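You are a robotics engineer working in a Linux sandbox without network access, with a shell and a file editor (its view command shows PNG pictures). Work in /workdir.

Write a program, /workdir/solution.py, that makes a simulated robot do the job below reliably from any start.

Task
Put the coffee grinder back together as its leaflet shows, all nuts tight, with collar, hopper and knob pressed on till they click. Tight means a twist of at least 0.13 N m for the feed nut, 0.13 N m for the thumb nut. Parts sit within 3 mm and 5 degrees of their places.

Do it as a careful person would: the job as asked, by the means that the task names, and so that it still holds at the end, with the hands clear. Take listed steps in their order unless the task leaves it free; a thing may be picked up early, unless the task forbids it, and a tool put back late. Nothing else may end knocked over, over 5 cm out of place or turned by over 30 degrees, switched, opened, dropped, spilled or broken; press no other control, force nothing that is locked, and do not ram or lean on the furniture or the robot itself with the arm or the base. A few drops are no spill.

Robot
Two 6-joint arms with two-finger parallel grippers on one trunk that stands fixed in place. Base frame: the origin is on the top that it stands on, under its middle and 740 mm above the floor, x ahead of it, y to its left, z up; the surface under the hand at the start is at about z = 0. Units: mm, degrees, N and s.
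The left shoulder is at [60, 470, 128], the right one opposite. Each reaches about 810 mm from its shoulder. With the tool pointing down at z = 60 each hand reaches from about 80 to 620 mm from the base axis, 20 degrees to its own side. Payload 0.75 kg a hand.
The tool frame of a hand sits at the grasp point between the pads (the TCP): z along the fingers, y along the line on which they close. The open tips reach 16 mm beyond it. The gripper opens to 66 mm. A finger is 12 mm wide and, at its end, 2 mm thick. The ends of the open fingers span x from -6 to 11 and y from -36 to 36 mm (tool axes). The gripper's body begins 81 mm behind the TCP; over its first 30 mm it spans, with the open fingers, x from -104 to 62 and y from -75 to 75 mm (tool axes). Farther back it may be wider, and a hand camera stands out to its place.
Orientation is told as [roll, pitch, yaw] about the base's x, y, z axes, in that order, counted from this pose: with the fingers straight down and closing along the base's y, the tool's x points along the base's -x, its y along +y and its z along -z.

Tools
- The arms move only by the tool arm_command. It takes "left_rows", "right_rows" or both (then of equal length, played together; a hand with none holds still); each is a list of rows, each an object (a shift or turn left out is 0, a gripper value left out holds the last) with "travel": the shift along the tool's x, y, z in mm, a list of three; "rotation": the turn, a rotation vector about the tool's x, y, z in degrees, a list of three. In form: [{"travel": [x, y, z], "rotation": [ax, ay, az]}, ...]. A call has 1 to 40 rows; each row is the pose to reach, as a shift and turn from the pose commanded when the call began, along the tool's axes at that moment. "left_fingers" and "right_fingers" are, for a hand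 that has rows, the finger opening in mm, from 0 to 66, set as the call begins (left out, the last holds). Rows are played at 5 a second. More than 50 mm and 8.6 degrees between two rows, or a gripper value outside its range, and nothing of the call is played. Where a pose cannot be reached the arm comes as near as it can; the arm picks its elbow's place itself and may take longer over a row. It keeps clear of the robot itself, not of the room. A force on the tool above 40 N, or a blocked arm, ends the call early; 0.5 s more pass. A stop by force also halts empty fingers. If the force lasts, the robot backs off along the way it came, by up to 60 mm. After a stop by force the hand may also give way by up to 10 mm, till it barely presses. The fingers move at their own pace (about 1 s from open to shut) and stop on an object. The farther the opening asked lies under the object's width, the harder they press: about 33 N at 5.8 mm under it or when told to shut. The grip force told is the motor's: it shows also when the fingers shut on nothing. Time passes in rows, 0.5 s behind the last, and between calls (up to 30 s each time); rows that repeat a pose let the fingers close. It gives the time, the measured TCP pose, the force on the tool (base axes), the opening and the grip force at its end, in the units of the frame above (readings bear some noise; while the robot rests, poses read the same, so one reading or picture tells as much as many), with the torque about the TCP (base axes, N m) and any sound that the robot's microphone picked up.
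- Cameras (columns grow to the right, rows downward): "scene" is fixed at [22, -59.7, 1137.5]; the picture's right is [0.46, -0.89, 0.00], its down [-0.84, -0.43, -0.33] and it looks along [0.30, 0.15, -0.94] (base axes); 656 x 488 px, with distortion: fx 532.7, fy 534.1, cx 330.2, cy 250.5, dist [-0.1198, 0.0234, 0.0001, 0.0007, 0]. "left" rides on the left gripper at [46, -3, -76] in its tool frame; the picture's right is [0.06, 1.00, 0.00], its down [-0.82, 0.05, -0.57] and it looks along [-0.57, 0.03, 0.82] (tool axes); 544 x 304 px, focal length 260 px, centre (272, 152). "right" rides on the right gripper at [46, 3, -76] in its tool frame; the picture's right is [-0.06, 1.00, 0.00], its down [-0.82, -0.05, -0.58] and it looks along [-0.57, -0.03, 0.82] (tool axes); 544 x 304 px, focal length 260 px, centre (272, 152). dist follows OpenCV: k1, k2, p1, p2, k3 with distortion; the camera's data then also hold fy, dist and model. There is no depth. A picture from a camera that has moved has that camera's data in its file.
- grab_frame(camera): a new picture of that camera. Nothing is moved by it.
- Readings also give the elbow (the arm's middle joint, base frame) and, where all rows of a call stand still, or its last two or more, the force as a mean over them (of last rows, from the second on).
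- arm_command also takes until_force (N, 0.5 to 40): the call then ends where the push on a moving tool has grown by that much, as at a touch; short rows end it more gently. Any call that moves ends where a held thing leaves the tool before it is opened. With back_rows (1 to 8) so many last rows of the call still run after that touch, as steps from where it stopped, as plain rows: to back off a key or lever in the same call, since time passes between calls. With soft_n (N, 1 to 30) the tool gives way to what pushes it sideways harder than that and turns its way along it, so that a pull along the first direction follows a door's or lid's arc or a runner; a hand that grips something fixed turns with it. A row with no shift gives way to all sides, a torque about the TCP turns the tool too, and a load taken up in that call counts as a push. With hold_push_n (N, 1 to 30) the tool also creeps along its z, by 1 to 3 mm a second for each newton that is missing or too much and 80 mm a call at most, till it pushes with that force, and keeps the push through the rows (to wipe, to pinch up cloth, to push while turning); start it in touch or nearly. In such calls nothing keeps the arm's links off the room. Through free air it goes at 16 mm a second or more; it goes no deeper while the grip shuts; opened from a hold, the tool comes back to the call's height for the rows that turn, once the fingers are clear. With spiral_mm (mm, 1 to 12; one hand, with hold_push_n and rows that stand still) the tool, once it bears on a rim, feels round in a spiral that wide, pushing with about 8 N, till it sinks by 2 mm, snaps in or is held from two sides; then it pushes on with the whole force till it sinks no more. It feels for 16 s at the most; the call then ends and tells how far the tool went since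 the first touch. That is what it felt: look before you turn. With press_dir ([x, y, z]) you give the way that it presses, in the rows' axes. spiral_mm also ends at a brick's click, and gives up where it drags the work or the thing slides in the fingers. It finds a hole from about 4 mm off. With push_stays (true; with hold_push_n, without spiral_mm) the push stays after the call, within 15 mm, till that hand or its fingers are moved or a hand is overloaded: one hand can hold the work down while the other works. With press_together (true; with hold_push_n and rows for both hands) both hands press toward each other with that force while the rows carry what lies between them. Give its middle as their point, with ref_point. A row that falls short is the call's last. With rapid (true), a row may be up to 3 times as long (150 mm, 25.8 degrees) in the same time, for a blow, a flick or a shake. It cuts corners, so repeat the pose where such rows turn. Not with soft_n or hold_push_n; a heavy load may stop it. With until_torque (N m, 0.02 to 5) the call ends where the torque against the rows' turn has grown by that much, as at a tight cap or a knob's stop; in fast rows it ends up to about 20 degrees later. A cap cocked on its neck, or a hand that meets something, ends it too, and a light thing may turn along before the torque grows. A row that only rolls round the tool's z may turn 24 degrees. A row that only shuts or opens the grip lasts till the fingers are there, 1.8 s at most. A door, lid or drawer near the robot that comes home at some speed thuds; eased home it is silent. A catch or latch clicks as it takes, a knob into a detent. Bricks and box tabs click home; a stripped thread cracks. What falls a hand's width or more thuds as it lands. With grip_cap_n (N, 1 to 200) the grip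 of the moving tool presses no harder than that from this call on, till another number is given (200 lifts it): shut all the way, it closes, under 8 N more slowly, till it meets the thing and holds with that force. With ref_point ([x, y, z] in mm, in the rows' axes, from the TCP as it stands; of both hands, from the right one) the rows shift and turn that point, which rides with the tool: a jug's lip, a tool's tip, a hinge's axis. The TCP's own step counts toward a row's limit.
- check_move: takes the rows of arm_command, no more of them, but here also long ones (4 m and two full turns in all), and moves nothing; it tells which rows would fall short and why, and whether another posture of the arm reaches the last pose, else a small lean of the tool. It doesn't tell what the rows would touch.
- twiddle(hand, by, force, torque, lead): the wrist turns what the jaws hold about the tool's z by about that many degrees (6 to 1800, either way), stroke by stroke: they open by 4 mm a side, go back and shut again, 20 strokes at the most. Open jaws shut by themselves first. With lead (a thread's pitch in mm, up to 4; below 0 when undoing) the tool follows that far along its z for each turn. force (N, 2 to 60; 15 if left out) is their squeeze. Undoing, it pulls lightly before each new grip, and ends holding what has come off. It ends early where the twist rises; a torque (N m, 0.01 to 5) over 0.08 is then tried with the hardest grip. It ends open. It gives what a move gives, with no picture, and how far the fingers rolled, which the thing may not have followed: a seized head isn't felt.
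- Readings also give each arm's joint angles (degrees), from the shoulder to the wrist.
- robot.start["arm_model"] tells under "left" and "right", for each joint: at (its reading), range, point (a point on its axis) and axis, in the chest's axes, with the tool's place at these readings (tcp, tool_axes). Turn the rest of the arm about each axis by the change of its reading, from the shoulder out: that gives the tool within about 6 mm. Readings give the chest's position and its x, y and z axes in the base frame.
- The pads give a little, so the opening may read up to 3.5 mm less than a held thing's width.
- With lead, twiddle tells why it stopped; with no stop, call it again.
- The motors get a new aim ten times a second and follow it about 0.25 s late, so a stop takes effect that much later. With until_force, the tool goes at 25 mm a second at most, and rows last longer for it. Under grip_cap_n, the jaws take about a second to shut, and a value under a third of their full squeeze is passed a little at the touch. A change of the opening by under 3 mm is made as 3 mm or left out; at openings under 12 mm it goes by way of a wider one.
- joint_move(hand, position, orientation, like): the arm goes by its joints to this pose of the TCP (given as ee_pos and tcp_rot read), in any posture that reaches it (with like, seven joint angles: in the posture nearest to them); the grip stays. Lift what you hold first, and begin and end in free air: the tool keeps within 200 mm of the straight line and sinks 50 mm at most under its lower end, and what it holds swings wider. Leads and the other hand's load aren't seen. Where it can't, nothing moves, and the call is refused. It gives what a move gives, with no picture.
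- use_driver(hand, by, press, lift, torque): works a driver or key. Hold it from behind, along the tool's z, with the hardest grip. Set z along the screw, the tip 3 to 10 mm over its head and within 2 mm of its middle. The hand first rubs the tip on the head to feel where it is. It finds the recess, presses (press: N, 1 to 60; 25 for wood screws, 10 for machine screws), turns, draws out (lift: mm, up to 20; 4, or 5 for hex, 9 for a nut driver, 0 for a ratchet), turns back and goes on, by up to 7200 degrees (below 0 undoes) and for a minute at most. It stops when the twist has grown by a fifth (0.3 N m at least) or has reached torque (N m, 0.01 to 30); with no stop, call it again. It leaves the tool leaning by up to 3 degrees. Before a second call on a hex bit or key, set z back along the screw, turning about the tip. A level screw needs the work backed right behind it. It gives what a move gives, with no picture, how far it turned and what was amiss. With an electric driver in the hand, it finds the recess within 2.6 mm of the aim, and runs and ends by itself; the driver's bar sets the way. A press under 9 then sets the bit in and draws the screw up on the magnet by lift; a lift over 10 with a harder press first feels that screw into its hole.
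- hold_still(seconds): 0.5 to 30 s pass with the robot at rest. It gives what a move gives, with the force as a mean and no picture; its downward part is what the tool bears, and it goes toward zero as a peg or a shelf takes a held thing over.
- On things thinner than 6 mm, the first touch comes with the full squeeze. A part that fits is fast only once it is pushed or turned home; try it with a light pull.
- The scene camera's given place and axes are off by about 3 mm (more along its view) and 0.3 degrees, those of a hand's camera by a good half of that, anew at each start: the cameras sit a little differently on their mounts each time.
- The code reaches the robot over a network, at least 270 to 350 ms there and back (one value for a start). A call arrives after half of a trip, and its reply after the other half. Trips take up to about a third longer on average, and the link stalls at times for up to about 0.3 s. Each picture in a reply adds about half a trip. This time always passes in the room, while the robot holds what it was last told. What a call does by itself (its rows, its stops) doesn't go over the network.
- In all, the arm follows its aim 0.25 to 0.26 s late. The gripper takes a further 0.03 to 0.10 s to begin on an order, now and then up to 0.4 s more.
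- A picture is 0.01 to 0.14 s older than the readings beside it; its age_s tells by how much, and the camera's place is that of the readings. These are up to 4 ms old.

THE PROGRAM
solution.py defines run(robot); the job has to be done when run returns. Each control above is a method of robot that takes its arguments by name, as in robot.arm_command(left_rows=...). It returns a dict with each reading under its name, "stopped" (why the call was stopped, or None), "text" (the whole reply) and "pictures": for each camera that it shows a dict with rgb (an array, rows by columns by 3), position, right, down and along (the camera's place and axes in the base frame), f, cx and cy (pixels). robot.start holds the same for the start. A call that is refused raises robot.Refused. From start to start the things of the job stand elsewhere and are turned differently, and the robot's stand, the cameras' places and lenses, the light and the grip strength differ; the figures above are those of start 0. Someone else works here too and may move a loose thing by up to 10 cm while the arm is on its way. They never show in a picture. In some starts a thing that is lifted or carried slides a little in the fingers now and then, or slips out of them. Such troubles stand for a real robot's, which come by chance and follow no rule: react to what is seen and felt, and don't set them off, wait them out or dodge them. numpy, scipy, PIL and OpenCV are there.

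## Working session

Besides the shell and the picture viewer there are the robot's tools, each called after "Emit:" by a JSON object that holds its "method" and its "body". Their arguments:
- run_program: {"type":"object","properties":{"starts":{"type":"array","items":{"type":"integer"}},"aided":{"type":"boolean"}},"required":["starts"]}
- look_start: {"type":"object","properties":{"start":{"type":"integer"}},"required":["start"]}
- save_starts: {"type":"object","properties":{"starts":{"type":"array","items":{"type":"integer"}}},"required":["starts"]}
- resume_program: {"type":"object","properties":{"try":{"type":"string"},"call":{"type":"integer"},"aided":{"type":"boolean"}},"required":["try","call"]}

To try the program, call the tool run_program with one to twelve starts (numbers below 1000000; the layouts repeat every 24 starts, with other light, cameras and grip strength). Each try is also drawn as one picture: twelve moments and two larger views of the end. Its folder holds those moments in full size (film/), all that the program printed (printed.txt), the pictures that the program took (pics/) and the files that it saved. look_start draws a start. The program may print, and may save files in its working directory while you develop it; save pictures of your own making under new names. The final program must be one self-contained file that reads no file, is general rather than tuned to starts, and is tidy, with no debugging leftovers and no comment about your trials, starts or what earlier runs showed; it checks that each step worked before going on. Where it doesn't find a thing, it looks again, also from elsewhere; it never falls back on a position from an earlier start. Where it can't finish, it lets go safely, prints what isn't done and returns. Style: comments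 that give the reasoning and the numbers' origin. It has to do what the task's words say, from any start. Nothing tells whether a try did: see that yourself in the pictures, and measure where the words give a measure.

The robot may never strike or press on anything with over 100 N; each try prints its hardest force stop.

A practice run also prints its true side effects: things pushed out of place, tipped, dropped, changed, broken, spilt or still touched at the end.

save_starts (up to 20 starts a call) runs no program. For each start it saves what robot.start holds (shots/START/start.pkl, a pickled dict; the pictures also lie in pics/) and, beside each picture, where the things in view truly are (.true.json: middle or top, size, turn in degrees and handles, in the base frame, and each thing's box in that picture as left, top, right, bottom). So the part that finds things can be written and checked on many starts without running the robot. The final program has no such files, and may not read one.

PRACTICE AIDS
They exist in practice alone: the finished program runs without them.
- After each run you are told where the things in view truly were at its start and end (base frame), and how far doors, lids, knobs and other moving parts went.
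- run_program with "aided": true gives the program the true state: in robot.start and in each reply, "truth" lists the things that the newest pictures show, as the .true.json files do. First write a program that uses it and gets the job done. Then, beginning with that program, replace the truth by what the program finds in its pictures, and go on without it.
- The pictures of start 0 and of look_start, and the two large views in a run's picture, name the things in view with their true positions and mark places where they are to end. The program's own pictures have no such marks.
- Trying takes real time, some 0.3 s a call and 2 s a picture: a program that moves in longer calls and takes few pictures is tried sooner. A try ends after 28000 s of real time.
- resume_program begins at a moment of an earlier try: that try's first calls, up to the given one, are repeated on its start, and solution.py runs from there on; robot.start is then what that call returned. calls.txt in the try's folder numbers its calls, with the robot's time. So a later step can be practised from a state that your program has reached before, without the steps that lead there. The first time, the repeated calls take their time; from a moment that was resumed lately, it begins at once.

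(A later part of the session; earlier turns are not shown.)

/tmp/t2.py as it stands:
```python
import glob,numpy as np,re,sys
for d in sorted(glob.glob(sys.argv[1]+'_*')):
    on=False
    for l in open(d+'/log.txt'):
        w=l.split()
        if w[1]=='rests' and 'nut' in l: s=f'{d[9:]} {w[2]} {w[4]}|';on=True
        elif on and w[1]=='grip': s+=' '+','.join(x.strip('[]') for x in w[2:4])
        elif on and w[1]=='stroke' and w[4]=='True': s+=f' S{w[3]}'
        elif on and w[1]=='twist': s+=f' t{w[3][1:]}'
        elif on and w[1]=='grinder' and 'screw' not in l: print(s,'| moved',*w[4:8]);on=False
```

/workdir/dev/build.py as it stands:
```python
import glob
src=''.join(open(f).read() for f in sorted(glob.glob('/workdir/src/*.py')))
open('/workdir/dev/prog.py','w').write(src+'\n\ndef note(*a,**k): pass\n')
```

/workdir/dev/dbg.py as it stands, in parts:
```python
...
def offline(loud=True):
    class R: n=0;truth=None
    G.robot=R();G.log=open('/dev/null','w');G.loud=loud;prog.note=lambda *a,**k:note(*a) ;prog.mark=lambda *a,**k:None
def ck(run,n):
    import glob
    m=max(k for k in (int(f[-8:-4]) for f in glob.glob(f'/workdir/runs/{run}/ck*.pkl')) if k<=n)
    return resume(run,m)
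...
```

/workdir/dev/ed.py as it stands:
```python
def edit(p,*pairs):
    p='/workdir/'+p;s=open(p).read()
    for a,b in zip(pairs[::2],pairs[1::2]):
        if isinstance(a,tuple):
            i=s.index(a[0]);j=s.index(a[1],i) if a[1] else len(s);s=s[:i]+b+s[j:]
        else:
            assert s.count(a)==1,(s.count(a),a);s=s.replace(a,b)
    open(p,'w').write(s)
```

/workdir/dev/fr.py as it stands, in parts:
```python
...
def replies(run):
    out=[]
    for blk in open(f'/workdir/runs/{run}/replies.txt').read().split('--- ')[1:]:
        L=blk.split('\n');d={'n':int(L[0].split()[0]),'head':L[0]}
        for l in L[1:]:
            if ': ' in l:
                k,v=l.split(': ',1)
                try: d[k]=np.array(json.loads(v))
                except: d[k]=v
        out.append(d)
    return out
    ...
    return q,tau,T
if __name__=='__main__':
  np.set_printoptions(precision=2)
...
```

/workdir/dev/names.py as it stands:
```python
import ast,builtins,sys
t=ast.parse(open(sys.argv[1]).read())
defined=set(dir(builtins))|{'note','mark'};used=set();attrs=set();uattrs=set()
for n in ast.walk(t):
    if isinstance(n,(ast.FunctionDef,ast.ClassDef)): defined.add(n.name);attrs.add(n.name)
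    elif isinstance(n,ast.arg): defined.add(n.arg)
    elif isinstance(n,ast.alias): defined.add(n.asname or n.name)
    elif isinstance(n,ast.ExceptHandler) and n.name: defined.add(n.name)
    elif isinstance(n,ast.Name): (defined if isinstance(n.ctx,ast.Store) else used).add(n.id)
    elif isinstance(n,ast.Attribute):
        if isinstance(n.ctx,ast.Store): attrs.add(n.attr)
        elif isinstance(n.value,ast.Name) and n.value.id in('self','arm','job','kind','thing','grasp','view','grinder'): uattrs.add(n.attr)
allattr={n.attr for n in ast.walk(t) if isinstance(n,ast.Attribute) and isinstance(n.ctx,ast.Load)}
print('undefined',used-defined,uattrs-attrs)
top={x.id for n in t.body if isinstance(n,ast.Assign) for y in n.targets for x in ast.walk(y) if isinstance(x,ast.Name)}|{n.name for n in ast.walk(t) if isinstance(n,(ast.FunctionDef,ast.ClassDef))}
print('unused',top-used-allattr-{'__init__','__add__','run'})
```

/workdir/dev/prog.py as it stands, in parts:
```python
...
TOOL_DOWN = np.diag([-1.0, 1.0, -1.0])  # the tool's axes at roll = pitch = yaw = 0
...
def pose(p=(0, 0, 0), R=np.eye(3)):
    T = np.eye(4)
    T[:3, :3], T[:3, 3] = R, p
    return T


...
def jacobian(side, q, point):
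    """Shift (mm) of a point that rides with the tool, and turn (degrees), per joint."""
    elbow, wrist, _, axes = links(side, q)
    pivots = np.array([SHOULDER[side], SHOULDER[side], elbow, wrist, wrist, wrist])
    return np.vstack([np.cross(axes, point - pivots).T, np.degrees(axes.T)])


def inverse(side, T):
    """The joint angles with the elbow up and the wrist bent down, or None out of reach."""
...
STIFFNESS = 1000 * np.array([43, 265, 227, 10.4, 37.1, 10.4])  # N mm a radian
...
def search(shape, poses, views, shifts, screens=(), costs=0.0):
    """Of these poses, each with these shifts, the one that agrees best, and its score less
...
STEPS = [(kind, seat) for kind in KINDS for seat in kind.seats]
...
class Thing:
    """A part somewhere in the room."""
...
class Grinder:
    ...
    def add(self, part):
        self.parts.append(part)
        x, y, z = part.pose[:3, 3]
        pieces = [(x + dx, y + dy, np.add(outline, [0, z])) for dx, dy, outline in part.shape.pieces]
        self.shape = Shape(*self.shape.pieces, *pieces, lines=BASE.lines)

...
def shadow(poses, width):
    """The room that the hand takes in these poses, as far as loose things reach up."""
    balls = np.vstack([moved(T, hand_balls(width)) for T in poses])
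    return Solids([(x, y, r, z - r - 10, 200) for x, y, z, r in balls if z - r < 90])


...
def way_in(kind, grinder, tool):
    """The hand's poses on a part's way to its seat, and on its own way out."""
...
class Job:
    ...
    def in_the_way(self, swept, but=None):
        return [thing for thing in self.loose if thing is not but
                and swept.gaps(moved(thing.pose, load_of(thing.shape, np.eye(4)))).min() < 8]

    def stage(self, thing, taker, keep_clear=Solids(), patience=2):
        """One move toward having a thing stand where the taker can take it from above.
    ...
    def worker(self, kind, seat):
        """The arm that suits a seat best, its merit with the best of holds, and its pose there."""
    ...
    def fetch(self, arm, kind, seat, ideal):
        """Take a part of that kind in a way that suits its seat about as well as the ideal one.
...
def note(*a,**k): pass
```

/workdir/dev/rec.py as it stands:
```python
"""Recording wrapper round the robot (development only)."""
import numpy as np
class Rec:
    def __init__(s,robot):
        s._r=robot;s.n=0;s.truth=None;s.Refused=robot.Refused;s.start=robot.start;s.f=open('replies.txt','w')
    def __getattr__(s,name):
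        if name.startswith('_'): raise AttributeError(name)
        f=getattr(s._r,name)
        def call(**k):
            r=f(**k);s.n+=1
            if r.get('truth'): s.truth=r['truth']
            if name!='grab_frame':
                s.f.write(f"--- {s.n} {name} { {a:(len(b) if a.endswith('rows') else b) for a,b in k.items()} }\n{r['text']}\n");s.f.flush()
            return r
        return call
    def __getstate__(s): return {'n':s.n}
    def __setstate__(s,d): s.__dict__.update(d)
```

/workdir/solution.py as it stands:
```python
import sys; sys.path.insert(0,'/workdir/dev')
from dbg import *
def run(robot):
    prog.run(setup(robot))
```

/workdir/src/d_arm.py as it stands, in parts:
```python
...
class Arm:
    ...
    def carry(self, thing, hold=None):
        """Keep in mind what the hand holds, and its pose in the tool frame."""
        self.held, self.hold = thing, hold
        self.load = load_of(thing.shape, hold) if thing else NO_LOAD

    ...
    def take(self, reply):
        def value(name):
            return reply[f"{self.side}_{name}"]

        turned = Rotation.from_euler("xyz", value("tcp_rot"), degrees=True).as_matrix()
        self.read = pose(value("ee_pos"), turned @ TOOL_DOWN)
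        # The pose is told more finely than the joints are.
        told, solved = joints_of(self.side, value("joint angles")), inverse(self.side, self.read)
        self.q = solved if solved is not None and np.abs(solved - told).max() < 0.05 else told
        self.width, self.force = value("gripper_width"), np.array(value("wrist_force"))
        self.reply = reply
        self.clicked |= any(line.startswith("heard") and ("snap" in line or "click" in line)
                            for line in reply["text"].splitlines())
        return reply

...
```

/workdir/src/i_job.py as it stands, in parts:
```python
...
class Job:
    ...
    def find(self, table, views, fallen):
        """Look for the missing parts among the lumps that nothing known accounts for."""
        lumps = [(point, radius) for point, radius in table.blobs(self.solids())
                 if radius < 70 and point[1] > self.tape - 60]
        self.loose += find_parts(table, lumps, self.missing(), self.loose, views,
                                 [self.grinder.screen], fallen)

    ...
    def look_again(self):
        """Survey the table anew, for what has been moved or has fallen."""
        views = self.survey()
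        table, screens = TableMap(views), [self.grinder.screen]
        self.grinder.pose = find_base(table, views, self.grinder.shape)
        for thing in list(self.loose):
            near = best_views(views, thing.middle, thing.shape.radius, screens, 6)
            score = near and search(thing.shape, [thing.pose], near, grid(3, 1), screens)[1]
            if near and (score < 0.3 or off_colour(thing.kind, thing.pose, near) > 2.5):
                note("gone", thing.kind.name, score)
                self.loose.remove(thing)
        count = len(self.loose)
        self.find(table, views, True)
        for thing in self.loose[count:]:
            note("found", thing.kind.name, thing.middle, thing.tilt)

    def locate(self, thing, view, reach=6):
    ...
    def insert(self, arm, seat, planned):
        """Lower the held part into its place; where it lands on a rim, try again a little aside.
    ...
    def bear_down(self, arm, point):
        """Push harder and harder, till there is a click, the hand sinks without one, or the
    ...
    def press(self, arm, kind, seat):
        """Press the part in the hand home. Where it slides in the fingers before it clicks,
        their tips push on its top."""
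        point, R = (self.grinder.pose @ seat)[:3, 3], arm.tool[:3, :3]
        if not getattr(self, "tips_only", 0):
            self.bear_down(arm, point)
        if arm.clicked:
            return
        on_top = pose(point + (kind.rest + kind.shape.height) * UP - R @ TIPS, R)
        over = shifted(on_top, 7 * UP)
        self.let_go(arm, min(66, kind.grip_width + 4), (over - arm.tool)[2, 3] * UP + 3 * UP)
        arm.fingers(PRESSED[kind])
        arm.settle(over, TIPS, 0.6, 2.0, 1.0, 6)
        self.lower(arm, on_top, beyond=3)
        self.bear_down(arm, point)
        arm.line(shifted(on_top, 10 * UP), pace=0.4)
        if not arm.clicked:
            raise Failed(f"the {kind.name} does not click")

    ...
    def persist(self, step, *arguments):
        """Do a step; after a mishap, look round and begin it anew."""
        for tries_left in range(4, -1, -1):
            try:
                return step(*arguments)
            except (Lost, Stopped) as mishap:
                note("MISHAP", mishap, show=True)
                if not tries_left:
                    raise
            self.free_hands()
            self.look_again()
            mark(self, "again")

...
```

```bash
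cd /workdir; cat > dev/t_stage.py <<'EOF'
from dbg import *
offline()
def sim(run,n):
    job,_=ck(run,n)
    for a in job.arms: a.carry(None)
    def take(arm,g):
        job.loose.remove(g.thing);arm.carry(g.thing,g.hold)
    def set_down(arm,goal):
        t=arm.held;t.pose=goal;job.loose.append(t);arm.carry(None)
    job.take=take;job.set_down=set_down
    for kind,seat in STEPS[len(job.grinder.parts):]:
        t0=time.time()
        arm,ideal,tool=job.worker(kind,seat)
        swept=shadow(way_in(kind,job.grinder,tool),min(66,kind.grip_width+4))
        try:
            for _ in range(6):
                for thing in job.in_the_way(swept)[:1]: job.stage(thing,arm,swept)
            job.fetch(arm,kind,seat,ideal);arm.carry(None)
        except Failed as e: print('FAILED',e)
        job.grinder.add(Thing(kind,seat))
        if time.time()-t0>15: print('   took',time.time()-t0)
for a in sys.argv[1:]:
    run,n=a.split(':');print('==',run);sim(run,int(n))
EOF
cd dev; export OMP_NUM_THREADS=1; (python t_stage.py 034_start7:330 034_start8:330 > /tmp/a.txt 2>&1 &  python t_stage.py 034_start11:330 034_start18:400 >/tmp/b.txt 2>&1; wait); cat /tmp/a.txt /tmp/b.txt | grep -v "fetch" | cut -c1-150
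```

```text
== 034_start7
309 stage thumb nut left 18.25 364.42 0 26.80 [169.7 28.6 9.6] 90
309 stage thumb nut left 14.98 -40.00 -24 19.40 [200.0 220.0 0.0] 0
309 stage thumb nut right 16.22 -41.89 0 19.40 [169.7 18.6 9.6] 90
309 stage thumb nut left 14.33 -40.00 -24 19.40 [200.0 220.0 0.0] 0
309 stage thumb nut right 5.93 342.60 45 19.40 [180.0 10.0 0.0] 0
309 stage hopper right 16.33 30 12 60 [160.0 10.0 0.0] 0
== 034_start8
330 stage thumb nut left 18.79 302.35 0 26.80 [177.7 103.2 9.6] 90
330 stage thumb nut left 14.97 -80.00 -24 19.40 [340.0 300.0 0.0] 0
330 stage thumb nut left 14.17 187.25 -24 19.40 [423.3 331.6 9.6] 90
330 stage thumb nut left 15.19 -60.00 -24 19.40 [430.0 420.0 0.0] 0
330 stage thumb nut right 14.34 64.21 -12 19.40 [197.4 24.6 9.6] 90
330 stage thumb nut left 13.93 -20.00 -24 19.40 [340.0 300.0 0.0] 0
330 stage hopper right 14.37 45 12 60 [150.0 120.0 0.0] 0
330 stage bean guard left 15.67 180 -24 10.20 [160.0 120.0 0.0] 0
== 034_start11
FAILED no die spring is to be seen
327 stage thumb nut right 4.01 282.74 45 19.40 [130.0 -60.0 0.0] 0
327 stage thumb nut right 13.75 -28.24 0 19.40 [116.6 -60.0 9.6] 90
327 stage thumb nut left 13.69 0.00 -24 19.40 [280.0 280.0 0.0] 0
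327 stage thumb nut right 12.54 72.52 12 26.80 [116.6 -60.0 9.6] 90
327 stage thumb nut left 13.69 0.00 -24 19.40 [280.0 280.0 0.0] 0
327 stage grind collar right 10.42 45 24 53.40 [130.0 -70.0 0.0] 0
327 stage hopper right 13.91 30 0 60 [130.0 -70.0 0.0] 0
327 stage bean guard right 14.92 75 0 10.20 [130.0 -70.0 0.0] 0
327 stage hopper lid right 14.24 45 0 20 [130.0 -70.0 0.0] 0
327 stage dosing cup left 19.61 285 0 53.80 [140.0 120.0 0.0] 0
== 034_start18
355 stage thumb nut right 17.35 76.00 0 26.80 [167.4 14.6 9.6] 90
355 stage thumb nut left 14.49 -20.00 -24 19.40 [250.0 290.0 0.0] 0
355 stage thumb nut right 13.44 95.70 -24 26.80 [186.7 -1.6 9.6] 90
355 stage thumb nut left 13.61 120.00 -24 19.40 [250.0 290.0 0.0] 0
FAILED no thumb nut is to be seen
355 stage bean guard right 14.77 45 24 10.20 [180.0 20.0 0.0] 0
355 stage hopper lid right 15.02 45 -24 20 [180.0 20.0 0.0] 0
355 stage knob left 18.05 270 0 25.60 [180.0 0.0 0.0] 0
```

```bash
cd /workdir; cp solution.py dev/sol_dev.py; cat > dev/release.py <<'EOF'
"""src/*.py without the development notes -> /workdir/final.py"""
import ast,glob,re
src=''.join(open(f).read() for f in sorted(glob.glob('/workdir/src/*.py')))
lines=src.split('\n');drop=set()
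for n in ast.walk(ast.parse(src)):
    if isinstance(n,ast.Expr) and isinstance(n.value,ast.Call) and getattr(n.value.func,'id','') in ('note','mark'):
        drop|=set(range(n.lineno-1,n.end_lineno))
drop|={i for i,l in enumerate(lines) if l.rstrip().endswith('# dev')}
out='\n'.join(l for i,l in enumerate(lines) if i not in drop)
out=re.sub(r'\n+(# -{20,} )',r'\n\n\n\1',out)
t=ast.parse(out)
open('/workdir/final.py','w').write(out)
for f in ast.walk(t):
    if isinstance(f,ast.FunctionDef):
        st={n.id for n in ast.walk(f) if isinstance(n,ast.Name) and isinstance(n.ctx,ast.Store)}|{a.arg for a in f.args.args}
        ld={n.id for n in ast.walk(f) if isinstance(n,ast.Name) and isinstance(n.ctx,ast.Load)}
        u=st-ld-{'_','self'}
        if u: print('unused in',f.name,u)
print(len(out.split('\n')),'lines; long:',[i+1 for i,l in enumerate(out.split('\n')) if len(l)>105])
EOF
cat > /tmp/e.py <<'EOF'
import sys; sys.path.insert(0,'/workdir/dev')
from ed import edit
edit('src/i_job.py',
'''        count = len(self.loose)
        self.find(table, views, True)
        for thing in self.loose[count:]:
            note("found", thing.kind.name, thing.middle, thing.tilt)
''','''        count = len(self.loose)  # dev
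        self.find(table, views, True)
        note("found", [(t.kind.name, t.middle, round(t.tilt)) for t in self.loose[count:]])
''',
'''        if not getattr(self, "tips_only", 0):
            self.bear_down(arm, point)
''','''        self.bear_down(arm, point)
''',
'''            except (Lost, Stopped) as mishap:
                note("MISHAP", mishap, show=True)
                if not tries_left:
                    raise
''','''            except (Lost, Stopped) as mishap:
                note("MISHAP", mishap)
                if not tries_left:
                    raise
                print(f"Looking again: {mishap}.")
''')
EOF
python /tmp/e.py; python dev/build.py; python dev/release.py; python dev/names.py final.py
```

```text
unused in locate_grinder {'error', 'share'}
unused in measure_hold {'share'}
unused in stage {'good'}
2164 lines; long: [1312, 1330, 1967, 2122]
undefined set() {'CELL'}
unused set()
```

Emit:
{"method": "run_program", "body": {"starts": [0,7,8,11,18,3,4,6], "aided": true}}

```text
start 0: the program ran to its end; ended at 2068 s after 981 calls; force stops 0; side effects: none; picture: runs/035_start0/film.png
truly, at the start (base frame, mm): grinder motor base middle [315.0, 67.0, 88.0], turned 91.0 degrees; thrust washer middle [423.0, 463.0, 4.0], turned 69.0 degrees; burr carrier middle [177.0, 326.0, 6.0], turned 45.0 degrees; lower burr middle [132.0, 170.0, 4.0], turned 175.0 degrees; die spring middle [276.0, 280.0, 8.0], turned 89.0 degrees; die spring middle [409.0, 538.0, 8.0], turned -146.0 degrees; die spring middle [256.0, 418.0, 8.0], turned -59.0 degrees; upper burr holder middle [382.0, 274.0, 17.0], turned -129.0 degrees; bean guard middle [135.0, 15.0, 11.0], turned 105.0 degrees; hopper lid middle [318.0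, -289.0, 15.0], turned -136.0 degrees; grounds spout middle [443.0, 114.0, 21.0], turned -70.0 degrees; cleaning brush middle [406.0, -103.0, 34.0], turned -165.0 degrees; dosing cup middle [465.0, -178.0, 28.0], turned 102.0 degrees; feed nut middle [237.0, 204.0, 13.0], turned -142.0 degrees; thumb nut middle [591.0, -40.0, 10.0], turned 97.0 degrees; thumb nut middle [511.0, 128.0, 10.0], turned -69.0 degrees
truly, at the end (base frame, mm): grinder motor base middle [315.0, 68.0, 88.0], turned 91.0 degrees; lower burr middle [282.0, 68.0, 141.0], turned -173.0 degrees; die spring middle [303.0, 32.0, 150.0], turned 70.0 degrees; die spring middle [301.0, 105.0, 150.0], turned -97.0 degrees; upper burr holder middle [286.0, 61.0, 164.0], turned -149.0 degrees; hopper lid middle [282.0, 69.0, 242.0], turned -155.0 degrees; grounds spout middle [360.0, 68.0, 116.0], turned -87.0 degrees; cleaning brush middle [381.0, 11.0, 48.0], turned -102.0 degrees; dosing cup middle [372.0, 69.0, 42.0], turned -165.0 degrees; thumb nut middle [303.0, 31.0, 179.0], turned -146.0 degrees; thumb nut middle [302.0, 104.0, 179.0], turned 2.0 degrees; thumb nut middle [240.0, 66.0, 179.0], turned 176.0 degrees; grind collar middle [281.0, 68.0, 172.0], turned 51.0 degrees; bean hopper middle [281.0, 68.0, 203.0], turned 179.0 degrees; speed knob middle [378.0, 127.0, 24.0], turned 156.0 degrees; glass carafe middle [245.0, -460.0, 30.0], turned -90.0 degrees
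The grinder is put together.

start 7: the program ran to its end; ended at 2113 s after 978 calls; force stops 0; side effects: none; picture: runs/035_start7/film.png
truly, at the start (base frame, mm): grinder motor base middle [361.0, 97.0, 88.0], turned 85.0 degrees; thrust washer middle [215.0, 183.0, 4.0], turned -52.0 degrees; burr carrier middle [284.0, 317.0, 6.0], turned -161.0 degrees; lower burr middle [149.0, 102.0, 4.0], turned -19.0 degrees; die spring middle [290.0, -19.0, 8.0], turned -87.0 degrees; die spring middle [489.0, 495.0, 8.0], turned -82.0 degrees; die spring middle [191.0, 419.0, 8.0], turned 29.0 degrees; upper burr holder middle [409.0, 321.0, 17.0], turned -31.0 degrees; bean guard middle [90.0, -120.0, 11.0], turned -58.0 degrees; hopper lid middle [355.0, -100.0, 15.0], turned 22.0 degrees; grounds spout middle [326.0, 515.0, 21.0], turned -158.0 degrees; cleaning brush middle [580.0, -247.0, 34.0], turned -37.0 degrees; dosing cup middle [270.0, -201.0, 28.0], turned 18.0 degrees; feed nut middle [295.0, 392.0, 13.0], turned 143.0 degrees; thumb nut middle [252.0, -58.0, 10.0], turned -85.0 degrees; thumb nut middle [386.0, -27.0, 10.0], turned 138.0 degrees
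truly, at the end (base frame, mm): grinder motor base middle [342.0, 86.0, 88.0], turned 72.0 degrees; die spring middle [319.0, 54.0, 150.0], turned 41.0 degrees; upper burr holder middle [316.0, 102.0, 164.0], turned -47.0 degrees; hopper lid middle [309.0, 96.0, 242.0], turned -88.0 degrees; grounds spout middle [385.0, 72.0, 116.0], turned -157.0 degrees; cleaning brush middle [386.0, 11.0, 48.0], turned 45.0 degrees; dosing cup middle [395.0, 68.0, 42.0], turned -38.0 degrees; thumb nut middle [341.0, 124.0, 179.0], turned -7.0 degrees; thumb nut middle [270.0, 109.0, 179.0], turned 30.0 degrees; thumb nut middle [319.0, 55.0, 179.0], turned -88.0 degrees; grind collar middle [310.0, 96.0, 172.0], turned 95.0 degrees; bean hopper middle [310.0, 96.0, 203.0], turned 162.0 degrees; speed knob middle [421.0, 122.0, 24.0], turned 45.0 degrees; glass carafe middle [245.0, -460.0, 30.0], turned -90.0 degrees; amber grounds glass middle [335.0, -545.0, 28.0], turned -90.0 degrees; filter disc middle [330.0, -460.0, 22.0], turned -90.0 degrees
Looking again: the lower burr is not where it was.
The grinder is put together.

start 8: the program ran to its end; ended at 354 s after 145 calls; force stops 0; side effects: none; picture: runs/035_start8/film.png
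truly, at the start (base frame, mm): grinder motor base middle [350.0, 143.0, 88.0], turned 103.0 degrees; thrust washer middle [356.0, 544.0, 4.0], turned 64.0 degrees; burr carrier middle [427.0, 298.0, 6.0], turned -132.0 degrees; lower burr middle [233.0, 512.0, 4.0], turned -45.0 degrees; upper burr holder middle [398.0, 422.0, 17.0], turned -74.0 degrees; bean guard middle [368.0, -40.0, 11.0], turned 68.0 degrees; hopper lid middle [269.0, -103.0, 15.0], turned -83.0 degrees; grounds spout middle [458.0, 584.0, 21.0], turned -158.0 degrees; cleaning brush middle [492.0, 130.0, 34.0], turned 34.0 degrees; dosing cup middle [117.0, -2.0, 28.0], turned 16.0 degrees; feed nut middle [192.0, 343.0, 13.0], turned -99.0 degrees; thumb nut middle [278.0, -22.0, 10.0], turned -147.0 degrees; thumb nut middle [582.0, 206.0, 10.0], turned -172.0 degrees; thumb nut middle [168.0, -170.0, 10.0], turned 64.0 degrees; grind collar middle [87.0, 220.0, 7.0], turned -103.0 degrees; bean hopper middle [496.0, -77.0, 30.0], turned 11.0 degrees
truly, at the end (base frame, mm): grinder motor base middle [350.0, 143.0, 88.0], turned 103.0 degrees; thrust washer middle [424.0, 428.0, 23.0], turned 28.0 degrees; burr carrier middle [427.0, 298.0, 6.0], turned -132.0 degrees; lower burr middle [233.0, 512.0, 4.0], turned -45.0 degrees; die spring middle [131.0, 114.0, 8.0], turned 58.0 degrees; die spring middle [215.0, 228.0, 8.0], turned 137.0 degrees; upper burr holder middle [398.0, 422.0, 17.0], turned -75.0 degrees; bean guard middle [368.0, -40.0, 11.0], turned 68.0 degrees; hopper lid middle [269.0, -103.0, 15.0], turned -83.0 degrees; grounds spout middle [458.0, 584.0, 21.0], turned -158.0 degrees; cleaning brush middle [492.0, 130.0, 34.0], turned 34.0 degrees; dosing cup middle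 [117.0, -2.0, 28.0], turned 16.0 degrees; feed nut middle [192.0, 343.0, 13.0], turned -99.0 degrees; thumb nut middle [278.0, -22.0, 10.0], turned -147.0 degrees; thumb nut middle [582.0, 206.0, 10.0], turned -172.0 degrees; thumb nut middle [168.0, -170.0, 10.0], turned 64.0 degrees
Looking again: stopped in row 9 (left hand): the held thing left the tool; the commanded pose is now the measured one.
Stopped: no hand can bring the thrust washer nearer. Not put in: thrust washer, burr carrier, lower burr, feed nut, die spring, die spring, die spring, upper burr holder, thumb nut, thumb nut, thumb nut, grind collar, hopper, bean guard, hopper lid, brush, knob, spout, dosing cup

start 11: the program ran to its end; ended at 2348 s after 1098 calls; force stops 0; side effects: none; picture: runs/035_start11/film.png
truly, at the start (base frame, mm): grinder motor base middle [356.0, 30.0, 88.0], turned -90.0 degrees; thrust washer middle [110.0, 65.0, 4.0], turned 159.0 degrees; burr carrier middle [328.0, 242.0, 6.0], turned -176.0 degrees; lower burr middle [198.0, 177.0, 4.0], turned -78.0 degrees; die spring middle [355.0, 343.0, 8.0], turned -82.0 degrees; die spring middle [243.0, 262.0, 8.0], turned -177.0 degrees; die spring middle [356.0, 468.0, 8.0], turned 144.0 degrees; upper burr holder middle [47.0, 275.0, 17.0], turned 8.0 degrees; bean guard middle [128.0, -243.0, 11.0], turned -115.0 degrees; hopper lid middle [260.0, -275.0, 15.0], turned -72.0 degrees; grounds spout middle [317.0, 165.0, 21.0], turned -134.0 degrees; cleaning brush middle [402.0, 150.0, 34.0], turned -170.0 degrees; dosing cup middle [206.0, 19.0, 28.0], turned -66.0 degrees; feed nut middle [78.0, -9.0, 13.0], turned -63.0 degrees; thumb nut middle [209.0, -154.0, 10.0], turned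 -78.0 degrees; thumb nut middle [351.0, -132.0, 10.0], turned 151.0 degrees
truly, at the end (base frame, mm): grinder motor base middle [340.0, 120.0, 88.0], turned -84.0 degrees; upper burr holder middle [370.0, 116.0, 164.0], turned 155.0 degrees; hopper lid middle [374.0, 124.0, 242.0], turned 4.0 degrees; grounds spout middle [296.0, 115.0, 116.0], turned 103.0 degrees; cleaning brush middle [270.0, 171.0, 48.0], turned 39.0 degrees; dosing cup middle [285.0, 113.0, 42.0], turned -171.0 degrees; thumb nut middle [357.0, 85.0, 179.0], turned -1.0 degrees; thumb nut middle [349.0, 158.0, 179.0], turned 41.0 degrees; grind collar middle [374.0, 124.0, 172.0], turned 172.0 degrees; bean hopper middle [374.0, 124.0, 203.0], turned -133.0 degrees; speed knob middle [282.0, 56.0, 24.0], turned 70.0 degrees; glass carafe middle [245.0, -510.0, 30.0], turned -90.0 degrees; carafe collar middle [255.0, -425.0, 8.0], turned -90.0 degrees; filter disc middle [330.0, -510.0, 22.0], turned -90.0 degrees; amber grounds glass middle [335.0, -595.0, 28.0], turned -90.0 degrees; spreader dish middle [345.0, -425.0, 8.0], turned -90.0 degrees
The grinder is put together.

start 18: the program ran to its end; ended at 2973 s after 1372 calls; force stops 3, the hardest at 40 N; side effects: none; picture: runs/035_start18/film.png
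truly, at the start (base frame, mm): grinder motor base middle [377.0, 127.0, 88.0], turned -2.0 degrees; thrust washer middle [257.0, 91.0, 4.0], turned 23.0 degrees; burr carrier middle [277.0, 515.0, 6.0], turned 37.0 degrees; lower burr middle [236.0, 347.0, 4.0], turned -16.0 degrees; die spring middle [399.0, 469.0, 8.0], turned -86.0 degrees; upper burr holder middle [385.0, 363.0, 17.0], turned -141.0 degrees; bean guard middle [522.0, 7.0, 11.0], turned 65.0 degrees; hopper lid middle [396.0, -244.0, 15.0], turned 12.0 degrees; grounds spout middle [166.0, 246.0, 21.0], turned -41.0 degrees; cleaning brush middle [566.0, 107.0, 34.0], turned 79.0 degrees; dosing cup middle [100.0, -79.0, 28.0], turned -38.0 degrees; feed nut middle [484.0, 399.0, 13.0], turned 111.0 degrees; thumb nut middle [203.0, -17.0, 10.0], turned 171.0 degrees; thumb nut middle [459.0, -117.0, 10.0], turned 166.0 degrees; thumb nut middle [257.0, -246.0, 10.0], turned 6.0 degrees; grind collar middle [168.0, 126.0, 7.0], turned 9.0 degrees
truly, at the end (base frame, mm): grinder motor base middle [375.0, 125.0, 88.0], turned -4.0 degrees; upper burr holder middle [383.0, 155.0, 164.0], turned -124.0 degrees; hopper lid middle [376.0, 160.0, 242.0], turned 117.0 degrees; grounds spout middle [166.0, 246.0, 21.0], turned -41.0 degrees; cleaning brush middle [312.0, 66.0, 48.0], turned -158.0 degrees; dosing cup middle [100.0, -79.0, 28.0], turned -38.0 degrees; thumb nut middle [380.0, 201.0, 179.0], turned -149.0 degrees; thumb nut middle [339.0, 141.0, 179.0], turned -4.0 degrees; grind collar middle [377.0, 159.0, 172.0], turned 53.0 degrees; bean hopper middle [377.0, 159.0, 203.0], turned 94.0 degrees; speed knob middle [429.0, 87.0, 27.0], turned 178.0 degrees; glass carafe middle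 [245.0, -410.0, 30.0], turned -90.0 degrees; amber grounds glass middle [335.0, -495.0, 28.0], turned -90.0 degrees; cork coaster middle [240.0, -500.0, 4.0], turned -90.0 degrees; filter disc middle [330.0, -410.0, 22.0], turned -90.0 degrees; carafe collar middle [255.0, -325.0, 8.0], turned -90.0 degrees
Looking again: the fingers did not close on the thrust washer.
Looking again: stopped in row 6 (left hand): the held thing left the tool; the commanded pose is now the measured one.
Looking again: stopped in row 2 (right hand): the force on the tool passed its limit at 40 N (the readings are from after the stop); the commanded pose is now the measured one.
Looking again: stopped in row 3 (right hand): the force on the tool passed its limit at 40 N (the readings are from after the stop); the commanded pose is now the measured one.
Looking again: stopped in row 4 (right hand): the force on the tool passed its limit at 40 N (the readings are from after the stop); the commanded pose is now the measured one.
Stopped: the knob does not click. Not put in: knob, spout, dosing cup

start 3: the program ran to its end; ended at 2323 s after 1070 calls; force stops 0; side effects: none; picture: runs/035_start3/film.png
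truly, at the start (base frame, mm): grinder motor base middle [337.0, 5.0, 88.0], turned -95.0 degrees; thrust washer middle [530.0, -42.0, 4.0], turned -157.0 degrees; burr carrier middle [468.0, 386.0, 6.0], turned 32.0 degrees; lower burr middle [416.0, 281.0, 4.0], turned 66.0 degrees; die spring middle [284.0, 206.0, 8.0], turned 81.0 degrees; die spring middle [483.0, 36.0, 8.0], turned 67.0 degrees; upper burr holder middle [364.0, 177.0, 17.0], turned 89.0 degrees; bean guard middle [487.0, -226.0, 11.0], turned -27.0 degrees; hopper lid middle [336.0, -203.0, 15.0], turned -149.0 degrees; grounds spout middle [305.0, 316.0, 21.0], turned 94.0 degrees; cleaning brush middle [365.0, -131.0, 34.0], turned 125.0 degrees; dosing cup middle [149.0, -36.0, 28.0], turned 163.0 degrees; feed nut middle [320.0, 264.0, 13.0], turned -125.0 degrees; thumb nut middle [145.0, -275.0, 10.0], turned 22.0 degrees; thumb nut middle [477.0, -82.0, 10.0], turned -87.0 degrees; thumb nut middle [57.0, -139.0, 10.0], turned -113.0 degrees
truly, at the end (base frame, mm): grinder motor base middle [277.0, 81.0, 88.0], turned -91.0 degrees; upper burr holder middle [307.0, 87.0, 164.0], turned 29.0 degrees; hopper lid middle [311.0, 81.0, 242.0], turned -52.0 degrees; grounds spout middle [233.0, 82.0, 116.0], turned -59.0 degrees; cleaning brush middle [214.0, 140.0, 48.0], turned -7.0 degrees; dosing cup middle [219.0, 84.0, 42.0], turned 88.0 degrees; thumb nut middle [290.0, 117.0, 179.0], turned 175.0 degrees; thumb nut middle [289.0, 44.0, 179.0], turned -54.0 degrees; grind collar middle [311.0, 80.0, 172.0], turned -121.0 degrees; bean hopper middle [311.0, 80.0, 203.0], turned 155.0 degrees; speed knob middle [211.0, 24.0, 24.0], turned -101.0 degrees; glass carafe middle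 [245.0, -510.0, 30.0], turned -90.0 degrees; carafe collar middle [255.0, -425.0, 8.0], turned -90.0 degrees; filter disc middle [330.0, -510.0, 22.0], turned -90.0 degrees; amber grounds glass middle [335.0, -595.0, 28.0], turned -90.0 degrees; spreader dish middle [345.0, -425.0, 8.0], turned -90.0 degrees
The grinder is put together.

start 4: the program ran to its end; ended at 2563 s after 1153 calls; force stops 0; side effects: none; picture: runs/035_start4/film.png
truly, at the start (base frame, mm): grinder motor base middle [355.0, 13.0, 88.0], turned -82.0 degrees; thrust washer middle [277.0, 461.0, 4.0], turned 78.0 degrees; burr carrier middle [307.0, 342.0, 6.0], turned 132.0 degrees; lower burr middle [115.0, 310.0, 4.0], turned -71.0 degrees; die spring middle [519.0, 23.0, 8.0], turned -137.0 degrees; die spring middle [140.0, 15.0, 8.0], turned 60.0 degrees; die spring middle [365.0, 131.0, 8.0], turned 110.0 degrees; upper burr holder middle [314.0, 224.0, 17.0], turned 137.0 degrees; bean guard middle [473.0, -145.0, 11.0], turned 87.0 degrees; hopper lid middle [311.0, -297.0, 15.0], turned 97.0 degrees; grounds spout middle [215.0, 375.0, 21.0], turned -11.0 degrees; cleaning brush middle [435.0, -346.0, 34.0], turned 50.0 degrees; dosing cup middle [573.0, -51.0, 28.0], turned 44.0 degrees; feed nut middle [197.0, 249.0, 13.0], turned 9.0 degrees; thumb nut middle [257.0, -187.0, 10.0], turned 149.0 degrees; thumb nut middle [124.0, -199.0, 10.0], turned -126.0 degrees
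truly, at the end (base frame, mm): grinder motor base middle [294.0, 83.0, 88.0], turned -81.0 degrees; burr carrier middle [328.0, 89.0, 139.0], turned 99.0 degrees; lower burr middle [328.0, 89.0, 141.0], turned -122.0 degrees; die spring middle [313.0, 50.0, 150.0], turned -19.0 degrees; upper burr holder middle [325.0, 81.0, 164.0], turned 159.0 degrees; hopper lid middle [328.0, 89.0, 242.0], turned 67.0 degrees; grounds spout middle [251.0, 76.0, 116.0], turned -103.0 degrees; cleaning brush middle [222.0, 130.0, 48.0], turned 89.0 degrees; dosing cup middle [239.0, 73.0, 42.0], turned 133.0 degrees; thumb nut middle [302.0, 121.0, 179.0], turned 20.0 degrees; thumb nut middle [313.0, 50.0, 179.0], turned -16.0 degrees; grind collar middle [328.0, 89.0, 172.0], turned -22.0 degrees; bean hopper middle [328.0, 89.0, 203.0], turned 129.0 degrees; speed knob middle [240.0, 16.0, 24.0], turned 165.0 degrees; glass carafe middle [245.0, -510.0, 30.0], turned -90.0 degrees; carafe collar middle [255.0, -425.0, 8.0], turned -90.0 degrees
Looking again: the brush is not to be seen in the hand.
The grinder is put together.

start 6: the program ran to its end; ended at 2202 s after 997 calls; force stops 0; side effects: none; picture: runs/035_start6/film.png
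truly, at the start (base frame, mm): grinder motor base middle [381.0, 24.0, 88.0], turned -94.0 degrees; thrust washer middle [159.0, 174.0, 4.0], turned -39.0 degrees; burr carrier middle [119.0, -47.0, 6.0], turned -11.0 degrees; lower burr middle [262.0, 383.0, 4.0], turned 101.0 degrees; die spring middle [462.0, 229.0, 8.0], turned 35.0 degrees; die spring middle [228.0, 175.0, 8.0], turned 67.0 degrees; die spring middle [107.0, 306.0, 8.0], turned 110.0 degrees; upper burr holder middle [329.0, 231.0, 17.0], turned 131.0 degrees; bean guard middle [266.0, -323.0, 11.0], turned 85.0 degrees; hopper lid middle [309.0, -137.0, 15.0], turned -66.0 degrees; grounds spout middle [537.0, -198.0, 21.0], turned -44.0 degrees; cleaning brush middle [421.0, -148.0, 34.0], turned 108.0 degrees; dosing cup middle [395.0, -232.0, 28.0], turned -153.0 degrees; feed nut middle [393.0, 447.0, 13.0], turned 89.0 degrees; thumb nut middle [148.0, -147.0, 10.0], turned 42.0 degrees; thumb nut middle [243.0, 7.0, 10.0], turned 172.0 degrees
truly, at the end (base frame, mm): grinder motor base middle [344.0, 128.0, 88.0], turned -87.0 degrees; upper burr holder middle [374.0, 123.0, 164.0], turned 153.0 degrees; hopper lid middle [378.0, 130.0, 242.0], turned -43.0 degrees; grounds spout middle [301.0, 126.0, 116.0], turned -101.0 degrees; cleaning brush middle [278.0, 183.0, 48.0], turned 152.0 degrees; dosing cup middle [289.0, 126.0, 42.0], turned 100.0 degrees; thumb nut middle [355.0, 165.0, 179.0], turned 22.0 degrees; thumb nut middle [359.0, 92.0, 179.0], turned -112.0 degrees; thumb nut middle [420.0, 132.0, 179.0], turned 33.0 degrees; grind collar middle [378.0, 130.0, 172.0], turned 78.0 degrees; bean hopper middle [378.0, 130.0, 203.0], turned 33.0 degrees; speed knob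 middle [283.0, 67.0, 24.0], turned -153.0 degrees; glass carafe middle [245.0, -510.0, 30.0], turned -90.0 degrees; carafe collar middle [255.0, -425.0, 8.0], turned -90.0 degrees; filter disc middle [330.0, -510.0, 22.0], turned -90.0 degrees; amber grounds glass middle [335.0, -595.0, 28.0], turned -90.0 degrees
The grinder is put together.
```

```bash
cd /workdir; cat runs/035_start8/log.txt | cut -c1-200; echo; grep -n "knob" runs/035_start18/log.txt | head -3; awk '/fetch knob/{p=1} p' runs/035_start18/log.txt | cut -c1-190 | head -70
```

```text
64 MARK begun
64 fetch thrust washer left 1.80 1.86 15 0 9.97 -81.92
67 locate thrust washer 0.66 0.80 [-0.2 -0.3 -0.1] 2.85 TRUE [-0.2 1.7 0.1] tilt 0
70 shut 24.60 25.40 [0.3 -0.6 1.3]
71 hold thrust washer 0.62 0.62 [-0.3 0.1 0.1] [0.0 0.2 -0.0] 24.60  TRUE [-0.6 1.2 -0.0] tilt 0
72 MARK fetched
73 MISHAP stopped in row 9 (left hand): the held thing left the tool; the commanded pose is now the measured one
143 found [('thrust washer', array([ 696., -177.,    4.]), 0)]
143 MARK again

486:1040 stage knob left 18.05 270 0 25.60 [180.0 0.0 0.0] 0
487:1042 locate knob 0.57 0.67 [0.7 -0.5 0.1] 1.04 TRUE [104.5 -21.2 11.4] tilt 0
489:1048 hold knob 0.43 0.65 [-0.9 0.7 0.1] [-0.0 0.1 0.0] 24.80  TRUE [103.3 -21.4 11.1] tilt 0
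1057 fetch knob right 2.50 2.21 75 24 7.34 82.77
1060 locate knob 0.66 0.75 [0.4 1.6 0.1] 0.89 TRUE [-81.1 -79.6 18.4] tilt 0
1068 shut 24.50 25.60 [0.7 0.3 0.8]
1069 hold knob 0.64 0.82 [-0.4 -0.1 -0.1] [-0.1 0.5 0.0] 24.50  TRUE [-80.5 -80.0 18.2] tilt 0
1070 MARK fetched
1072 held knob 0.52 24.50 TRUE [-52.5 64.6 37.6] tilt 0
1072 grinder 0.65 0.67 [-0.3 0.1 -0.1] 0.16 [0.1 0.1 0.1 0.1] 0.65
1073 over [-0.3 0.4 16.7] [-0.1 0.0 0.2]
1074 lower [0.7 0.3 9.7] [6.4 8.0 5.6]
1075 lower [1.0 0.2 4.0] [2.2 3.2 4.9]
1076 lower [1.2 1.1 1.0] [6.7 9.0 13.4]
1077 lower [1.2 1.2 0.9] [5.1 5.6 15.0]
1077 rests knob 0.92 False
1077 MARK touch
1078 press 8.00 -0.27 [5.1 10.5 9.6] False
1079 press 12.00 -0.62 [11.5 21.1 14.4] False
1080 MISHAP stopped in row 2 (right hand): the force on the tool passed its limit at 40 N (the readings are from after the stop); the commanded pose is now the measured one
1150 found []
1150 MARK again
1157 grinder 0.54 0.67 [0.1 0.6 -0.7] -0.05 [0.1 0.1 0.0 0.0] 0.54
1157 inspect knob 0.70 0.87 1.13 [0.8 0.2 2.3] 0.40 TRUE [-53.2 65.8 62.9] tilt 0
1165 MARK touch
1166 press 8.00 -0.14 [7.6 10.7 6.4] False
1167 press 12.00 -0.08 [9.9 17.6 10.5] False
1168 press 16.00 0.06 [14.7 22.7 14.6] False
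1169 MISHAP stopped in row 3 (right hand): the force on the tool passed its limit at 40 N (the readings are from after the stop); the commanded pose is now the measured one
1245 found []
1245 MARK again
1253 grinder 0.51 0.67 [0.2 0.7 -0.9] -0.10 [0.1 0.1 0.0 0.0] 0.51
1253 inspect knob 0.70 0.85 1.09 [0.6 -0.0 2.0] 0.49 TRUE [-52.9 65.7 63.4] tilt 0
1261 MARK touch
1262 press 8.00 0.20 [0.6 4.1 4.2] False
1263 press 12.00 0.15 [5.0 12.1 6.9] False
1264 press 16.00 -1.17 [6.1 12.9 12.2] False
1265 press 20.00 -1.31 [5.4 14.0 13.2] False
1266 press 24.00 -0.82 [5.4 12.8 16.2] False
1267 MISHAP stopped in row 4 (right hand): the force on the tool passed its limit at 40 N (the readings are from after the stop); the commanded pose is now the measured one
1338 found []
1338 MARK again
1345 grinder 0.52 0.65 [0.3 0.7 -0.7] -0.11 [0.1 0.1 0.0 0.0] 0.52
1345 inspect knob 0.70 0.86 1.21 [0.7 -0.3 2.4] 0.62 TRUE [-49.6 68.0 62.9] tilt 0
1349 MARK touch
1350 press 8.00 -0.25 [16.7 24.1 13.7] False
1351 press 12.00 -0.32 [18.6 28.1 16.7] False
1362 lower [0.1 -0.6 0.5] [3.4 4.8 5.5]
1363 lower [0.1 -0.6 0.5] [-7.1 -9.6 2.0]
1364 press 8.00 -1.21 [-8.5 -6.3 4.2] False
1365 press 12.00 -1.67 [-3.8 0.6 8.1] False
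1366 press 16.00 -2.83 [2.7 8.1 11.4] False
1367 press 20.00 -5.89 [14.4 23.9 19.9] False
```

```bash
cd /workdir; for s in 7 18 4; do echo == $s; grep -B4 -A3 "MISHAP" runs/035_start$s/log.txt | cut -c1-190 | head -24; done; python /tmp/t2.py runs/035 | head -0
```

```text
== 7
109 inspect burr carrier 0.51 0.80 1.04 [-0.2 0.1 0.9] 0.27 TRUE [0.7 4.0 -0.9] tilt 0
109 MARK seated
109 fetch lower burr left 0.58 0.82 285 0 9.90 -60.72
111 locate lower burr 0.01 0.02 [0.8 -5.1 0.0] 0.42 TRUE [-3.3 67.8 -0.0] tilt 0
111 MISHAP the lower burr is not where it was
179 gone lower burr 0.00
179 found [('lower burr', array([145., 189.,   4.]), 0)]
179 MARK again
== 18
64 MARK begun
64 fetch thrust washer left 1.88 1.80 255 0 9.70 -67.57
66 locate thrust washer 0.62 0.79 [-0.0 0.0 0.0] 1.21 TRUE [3.1 -0.6 -0.0] tilt 0
71 shut 0.00 25.40 [0.4 -0.9 1.6]
74 MISHAP the fingers did not close on the thrust washer
144 gone thrust washer 0.01
144 found [('thrust washer', array([265.5, 171. ,   4. ]), 0)]
144 MARK again
--
567 locate thumb nut 0.60 0.46 [2.2 0.2 -0.1] 0.89 TRUE [3.0 -0.2 0.7] tilt 0
571 shut 17.80 19.40 [-0.0 -0.0 -0.1]
572 hold thumb nut 0.39 0.51 [-0.5 0.6 0.2] [0.1 -0.3 0.0] 17.80  TRUE [2.4 0.1 0.8] tilt 0
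573 MARK fetched
574 MISHAP stopped in row 6 (left hand): the held thing left the tool; the commanded pose is now the measured one
646 found [('thumb nut', array([312. , 391.5,   9.6]), 90)]
646 MARK again
646 stage thumb nut left 18.90 255.00 0 26.80 [297.4 394.6 9.6] 90
--
1077 rests knob 0.92 False
1077 MARK touch
1078 press 8.00 -0.27 [5.1 10.5 9.6] False
1079 press 12.00 -0.62 [11.5 21.1 14.4] False
1080 MISHAP stopped in row 2 (right hand): the force on the tool passed its limit at 40 N (the readings are from after the stop); the commanded pose is now the measured one
1150 found []
== 4
911 stage brush right 13.05 60 -24 17.80 [140.0 0.0 0.0] 0
915 locate brush 0.59 0.55 [0.3 0.9 -0.1] 0.86 TRUE [-0.3 0.1 1.1] tilt 0
920 shut 16.60 17.80 [0.3 0.6 0.2]
921 hold brush 0.12 0.40 [0.8 0.0 0.3] [0.0 0.0 0.0] 16.60  TRUE [-0.7 0.7 1.2] tilt 0
921 MISHAP the brush is not to be seen in the hand
924 held brush 0.09 16.60 TRUE [-1.3 -0.5 -0.2] tilt 0
926 lower [-1.2 0.5 0.5] [1.6 3.2 11.1]
927 lower [-1.2 0.5 0.5] [10.7 8.3 15.7]Exception ignored on flushing sys.stdout:
BrokenPipeError: [Errno 32] Broken pipe
```

```bash
cd /workdir; grep -h "press" runs/035_start18/log.txt | head -14 | cut -c1-120; cat > dev/t_tau.py <<'EOF'
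from dbg import *
import re
np.set_printoptions(precision=2,suppress=True,linewidth=200)
def replies(run):
    out={};n=None
    for l in open(f'/workdir/runs/{run}/replies.txt'):
        if l.startswith('--- '): n=int(l.split()[1]);out[n]={'head':l.strip()}
        elif ':' in l and n is not None:
            k,v=l.split(':',1);out[n][k]=v.strip()
    return out
if __name__=='__main__':
    run,side,a,b=sys.argv[1],sys.argv[2],int(sys.argv[3]),int(sys.argv[4])
    R=replies(run)
    for n in range(a,b+1):
        r=R[n]
        if side+'_ee_pos' not in r: continue
        g=lambda k:np.array(json.loads(re.search(r'\[.*?\]',r[side+'_'+k]).group()))
        T=pose(g('ee_pos'),Rotation.from_euler('xyz',g('tcp_rot'),degrees=True).as_matrix()@TOOL_DOWN)
        q=inverse(side,T);J=jacobian(side,q,T[:3,3]);J[3:]=np.radians(J[3:])
        tau=-J.T@np.r_[g('wrist_force'),1000*g('torque')]/1000
        print(n,'q',np.degrees(q),'F',g('wrist_force'),'M',g('torque'),'tau',tau,'deg',np.degrees(tau*1000/STIFFNESS))
EOF
cd dev; python t_tau.py 035_start18 right 1072 1080;  python t_tau.py 035_start18 right 1261 1267; sed -n '/^--- 1079/,/^--- 1080/p' ../runs/035_start18/replies.txt | cut -c1-250
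```

```text
903 press 8.00 -0.31 [4.8 -5.1 22.7] False
904 press 12.00 -1.80 [2.7 -5.1 24.2] True
924 press 8.00 -0.40 [6.3 -6.9 18.5] False
925 press 12.00 -1.31 [12.6 -11.9 23.0] True
1078 press 8.00 -0.27 [5.1 10.5 9.6] False
1079 press 12.00 -0.62 [11.5 21.1 14.4] False
1166 press 8.00 -0.14 [7.6 10.7 6.4] False
1167 press 12.00 -0.08 [9.9 17.6 10.5] False
1168 press 16.00 0.06 [14.7 22.7 14.6] False
1262 press 8.00 0.20 [0.6 4.1 4.2] False
1263 press 12.00 0.15 [5.0 12.1 6.9] False
1264 press 16.00 -1.17 [6.1 12.9 12.2] False
1265 press 20.00 -1.31 [5.4 14.0 13.2] False
1266 press 24.00 -0.82 [5.4 12.8 16.2] False
1261 q [ 51.95  51.13  49.53  11.49  57.23 150.54] F [-1.4 -2.4  1.3] M [-0.14  0.09  0.04] tau [ 0.11  0.41 -0.34  0.06 -0.57  0.01] deg [ 0.15  0.09 -0.09  0.32 -0.89  0.08]
1262 q [ 52.15  51.22  49.13  10.68  57.96 150.46] F [0.6 4.1 4.2] M [ 0.38 -0.11 -0.08] tau [-1.11  3.4   2.77 -0.65  1.3  -0.07] deg [-1.49  0.74  0.7  -3.57  2.01 -0.39]
1263 q [ 52.49  51.23  48.97   9.36  58.15 150.56] F [ 5.  12.1  6.9] M [ 0.61 -0.17 -0.17] tau [-1.66  6.21  6.13 -1.08  3.38 -0.16] deg [-2.21  1.34  1.55 -5.96  5.23 -0.9 ]
1264 q [ 52.89  51.46  48.44   7.44  59.22 150.87] F [ 6.1 12.9 12.2] M [ 0.48  0.   -0.14] tau [-1.41  9.52  8.17 -1.13  3.81 -0.19] deg [-1.88  2.06  2.06 -6.2   5.89 -1.05]
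1265 q [ 53.36  51.47  48.23   5.77  59.85 151.25] F [ 5.4 14.  13.2] M [ 0.8  -0.06 -0.2 ] tau [-2.11 10.49  8.93 -1.42  4.26 -0.28] deg [-2.82  2.27  2.25 -7.8   6.59 -1.53]
1266 q [ 53.82  51.29  48.22   4.18  60.86 151.7 ] F [ 5.4 12.8 16.2] M [ 0.93  0.   -0.24] tau [-1.62 12.33  9.84 -1.37  4.36 -0.36] deg [-2.15  2.66  2.48 -7.54  6.74 -2.  ]
1267 q [ 54.03  51.21  48.09   3.44  61.56 152.38] F [-5.9 -8.5  0.3] M [-0.27  0.14  0.  ] tau [ 0.03 -1.1  -2.64  0.1  -2.23 -0.  ] deg [ 0.04 -0.24 -0.67  0.54 -3.44 -0.01]
--- 1079 arm_command {'right_rows': 5}
t: 2307.7
left_ee_pos: [246.7, 412.8, 311.4]
left_tcp_rot: [-1.8, -1.5, 5.7]
left_wrist_force: [2.5, -0.8, 1.1]
left_torque: [-0.01, 0.0, -0.02]
left_gripper_width: 65.9
left_gripper_force: 0.0
left_joint angles: [15.8, -29.8, 0.0, 101.7, 1.2, 106.0, 21.8]
left_elbow: [-34.0, 497.0, 418.1]
right_ee_pos: [430.3, 62.3, 37.8]
right_tcp_rot: [-4.0, -24.5, 84.5]
right_wrist_force: [11.5, 21.1, 14.4]
right_torque: [0.25, 0.19, -0.02]
right_gripper_width: 24.5
right_gripper_force: 33.0
right_joint angles: [52.3, 52.3, 0.0, 46.3, 10.9, 58.8, -35.2]
right_elbow: [227.0, -253.1, 264.1]
right joints allow a turn about the tool's z of: [210.0, -140.0]
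chest position: [0.1, 0.1, 128.0]
chest axes: [[1.0, 0.0, 0.0002], [0.0, 1.0, 0.0], [-0.0002, 0.0, 1.0]]
--- 1080 arm_command {'right_rows': 5}Traceback (most recent call last):
  File "/workdir/dev/t_tau.py", line 15, in <module>
    r=R[n]
      ~^^^
KeyError: 1072
```

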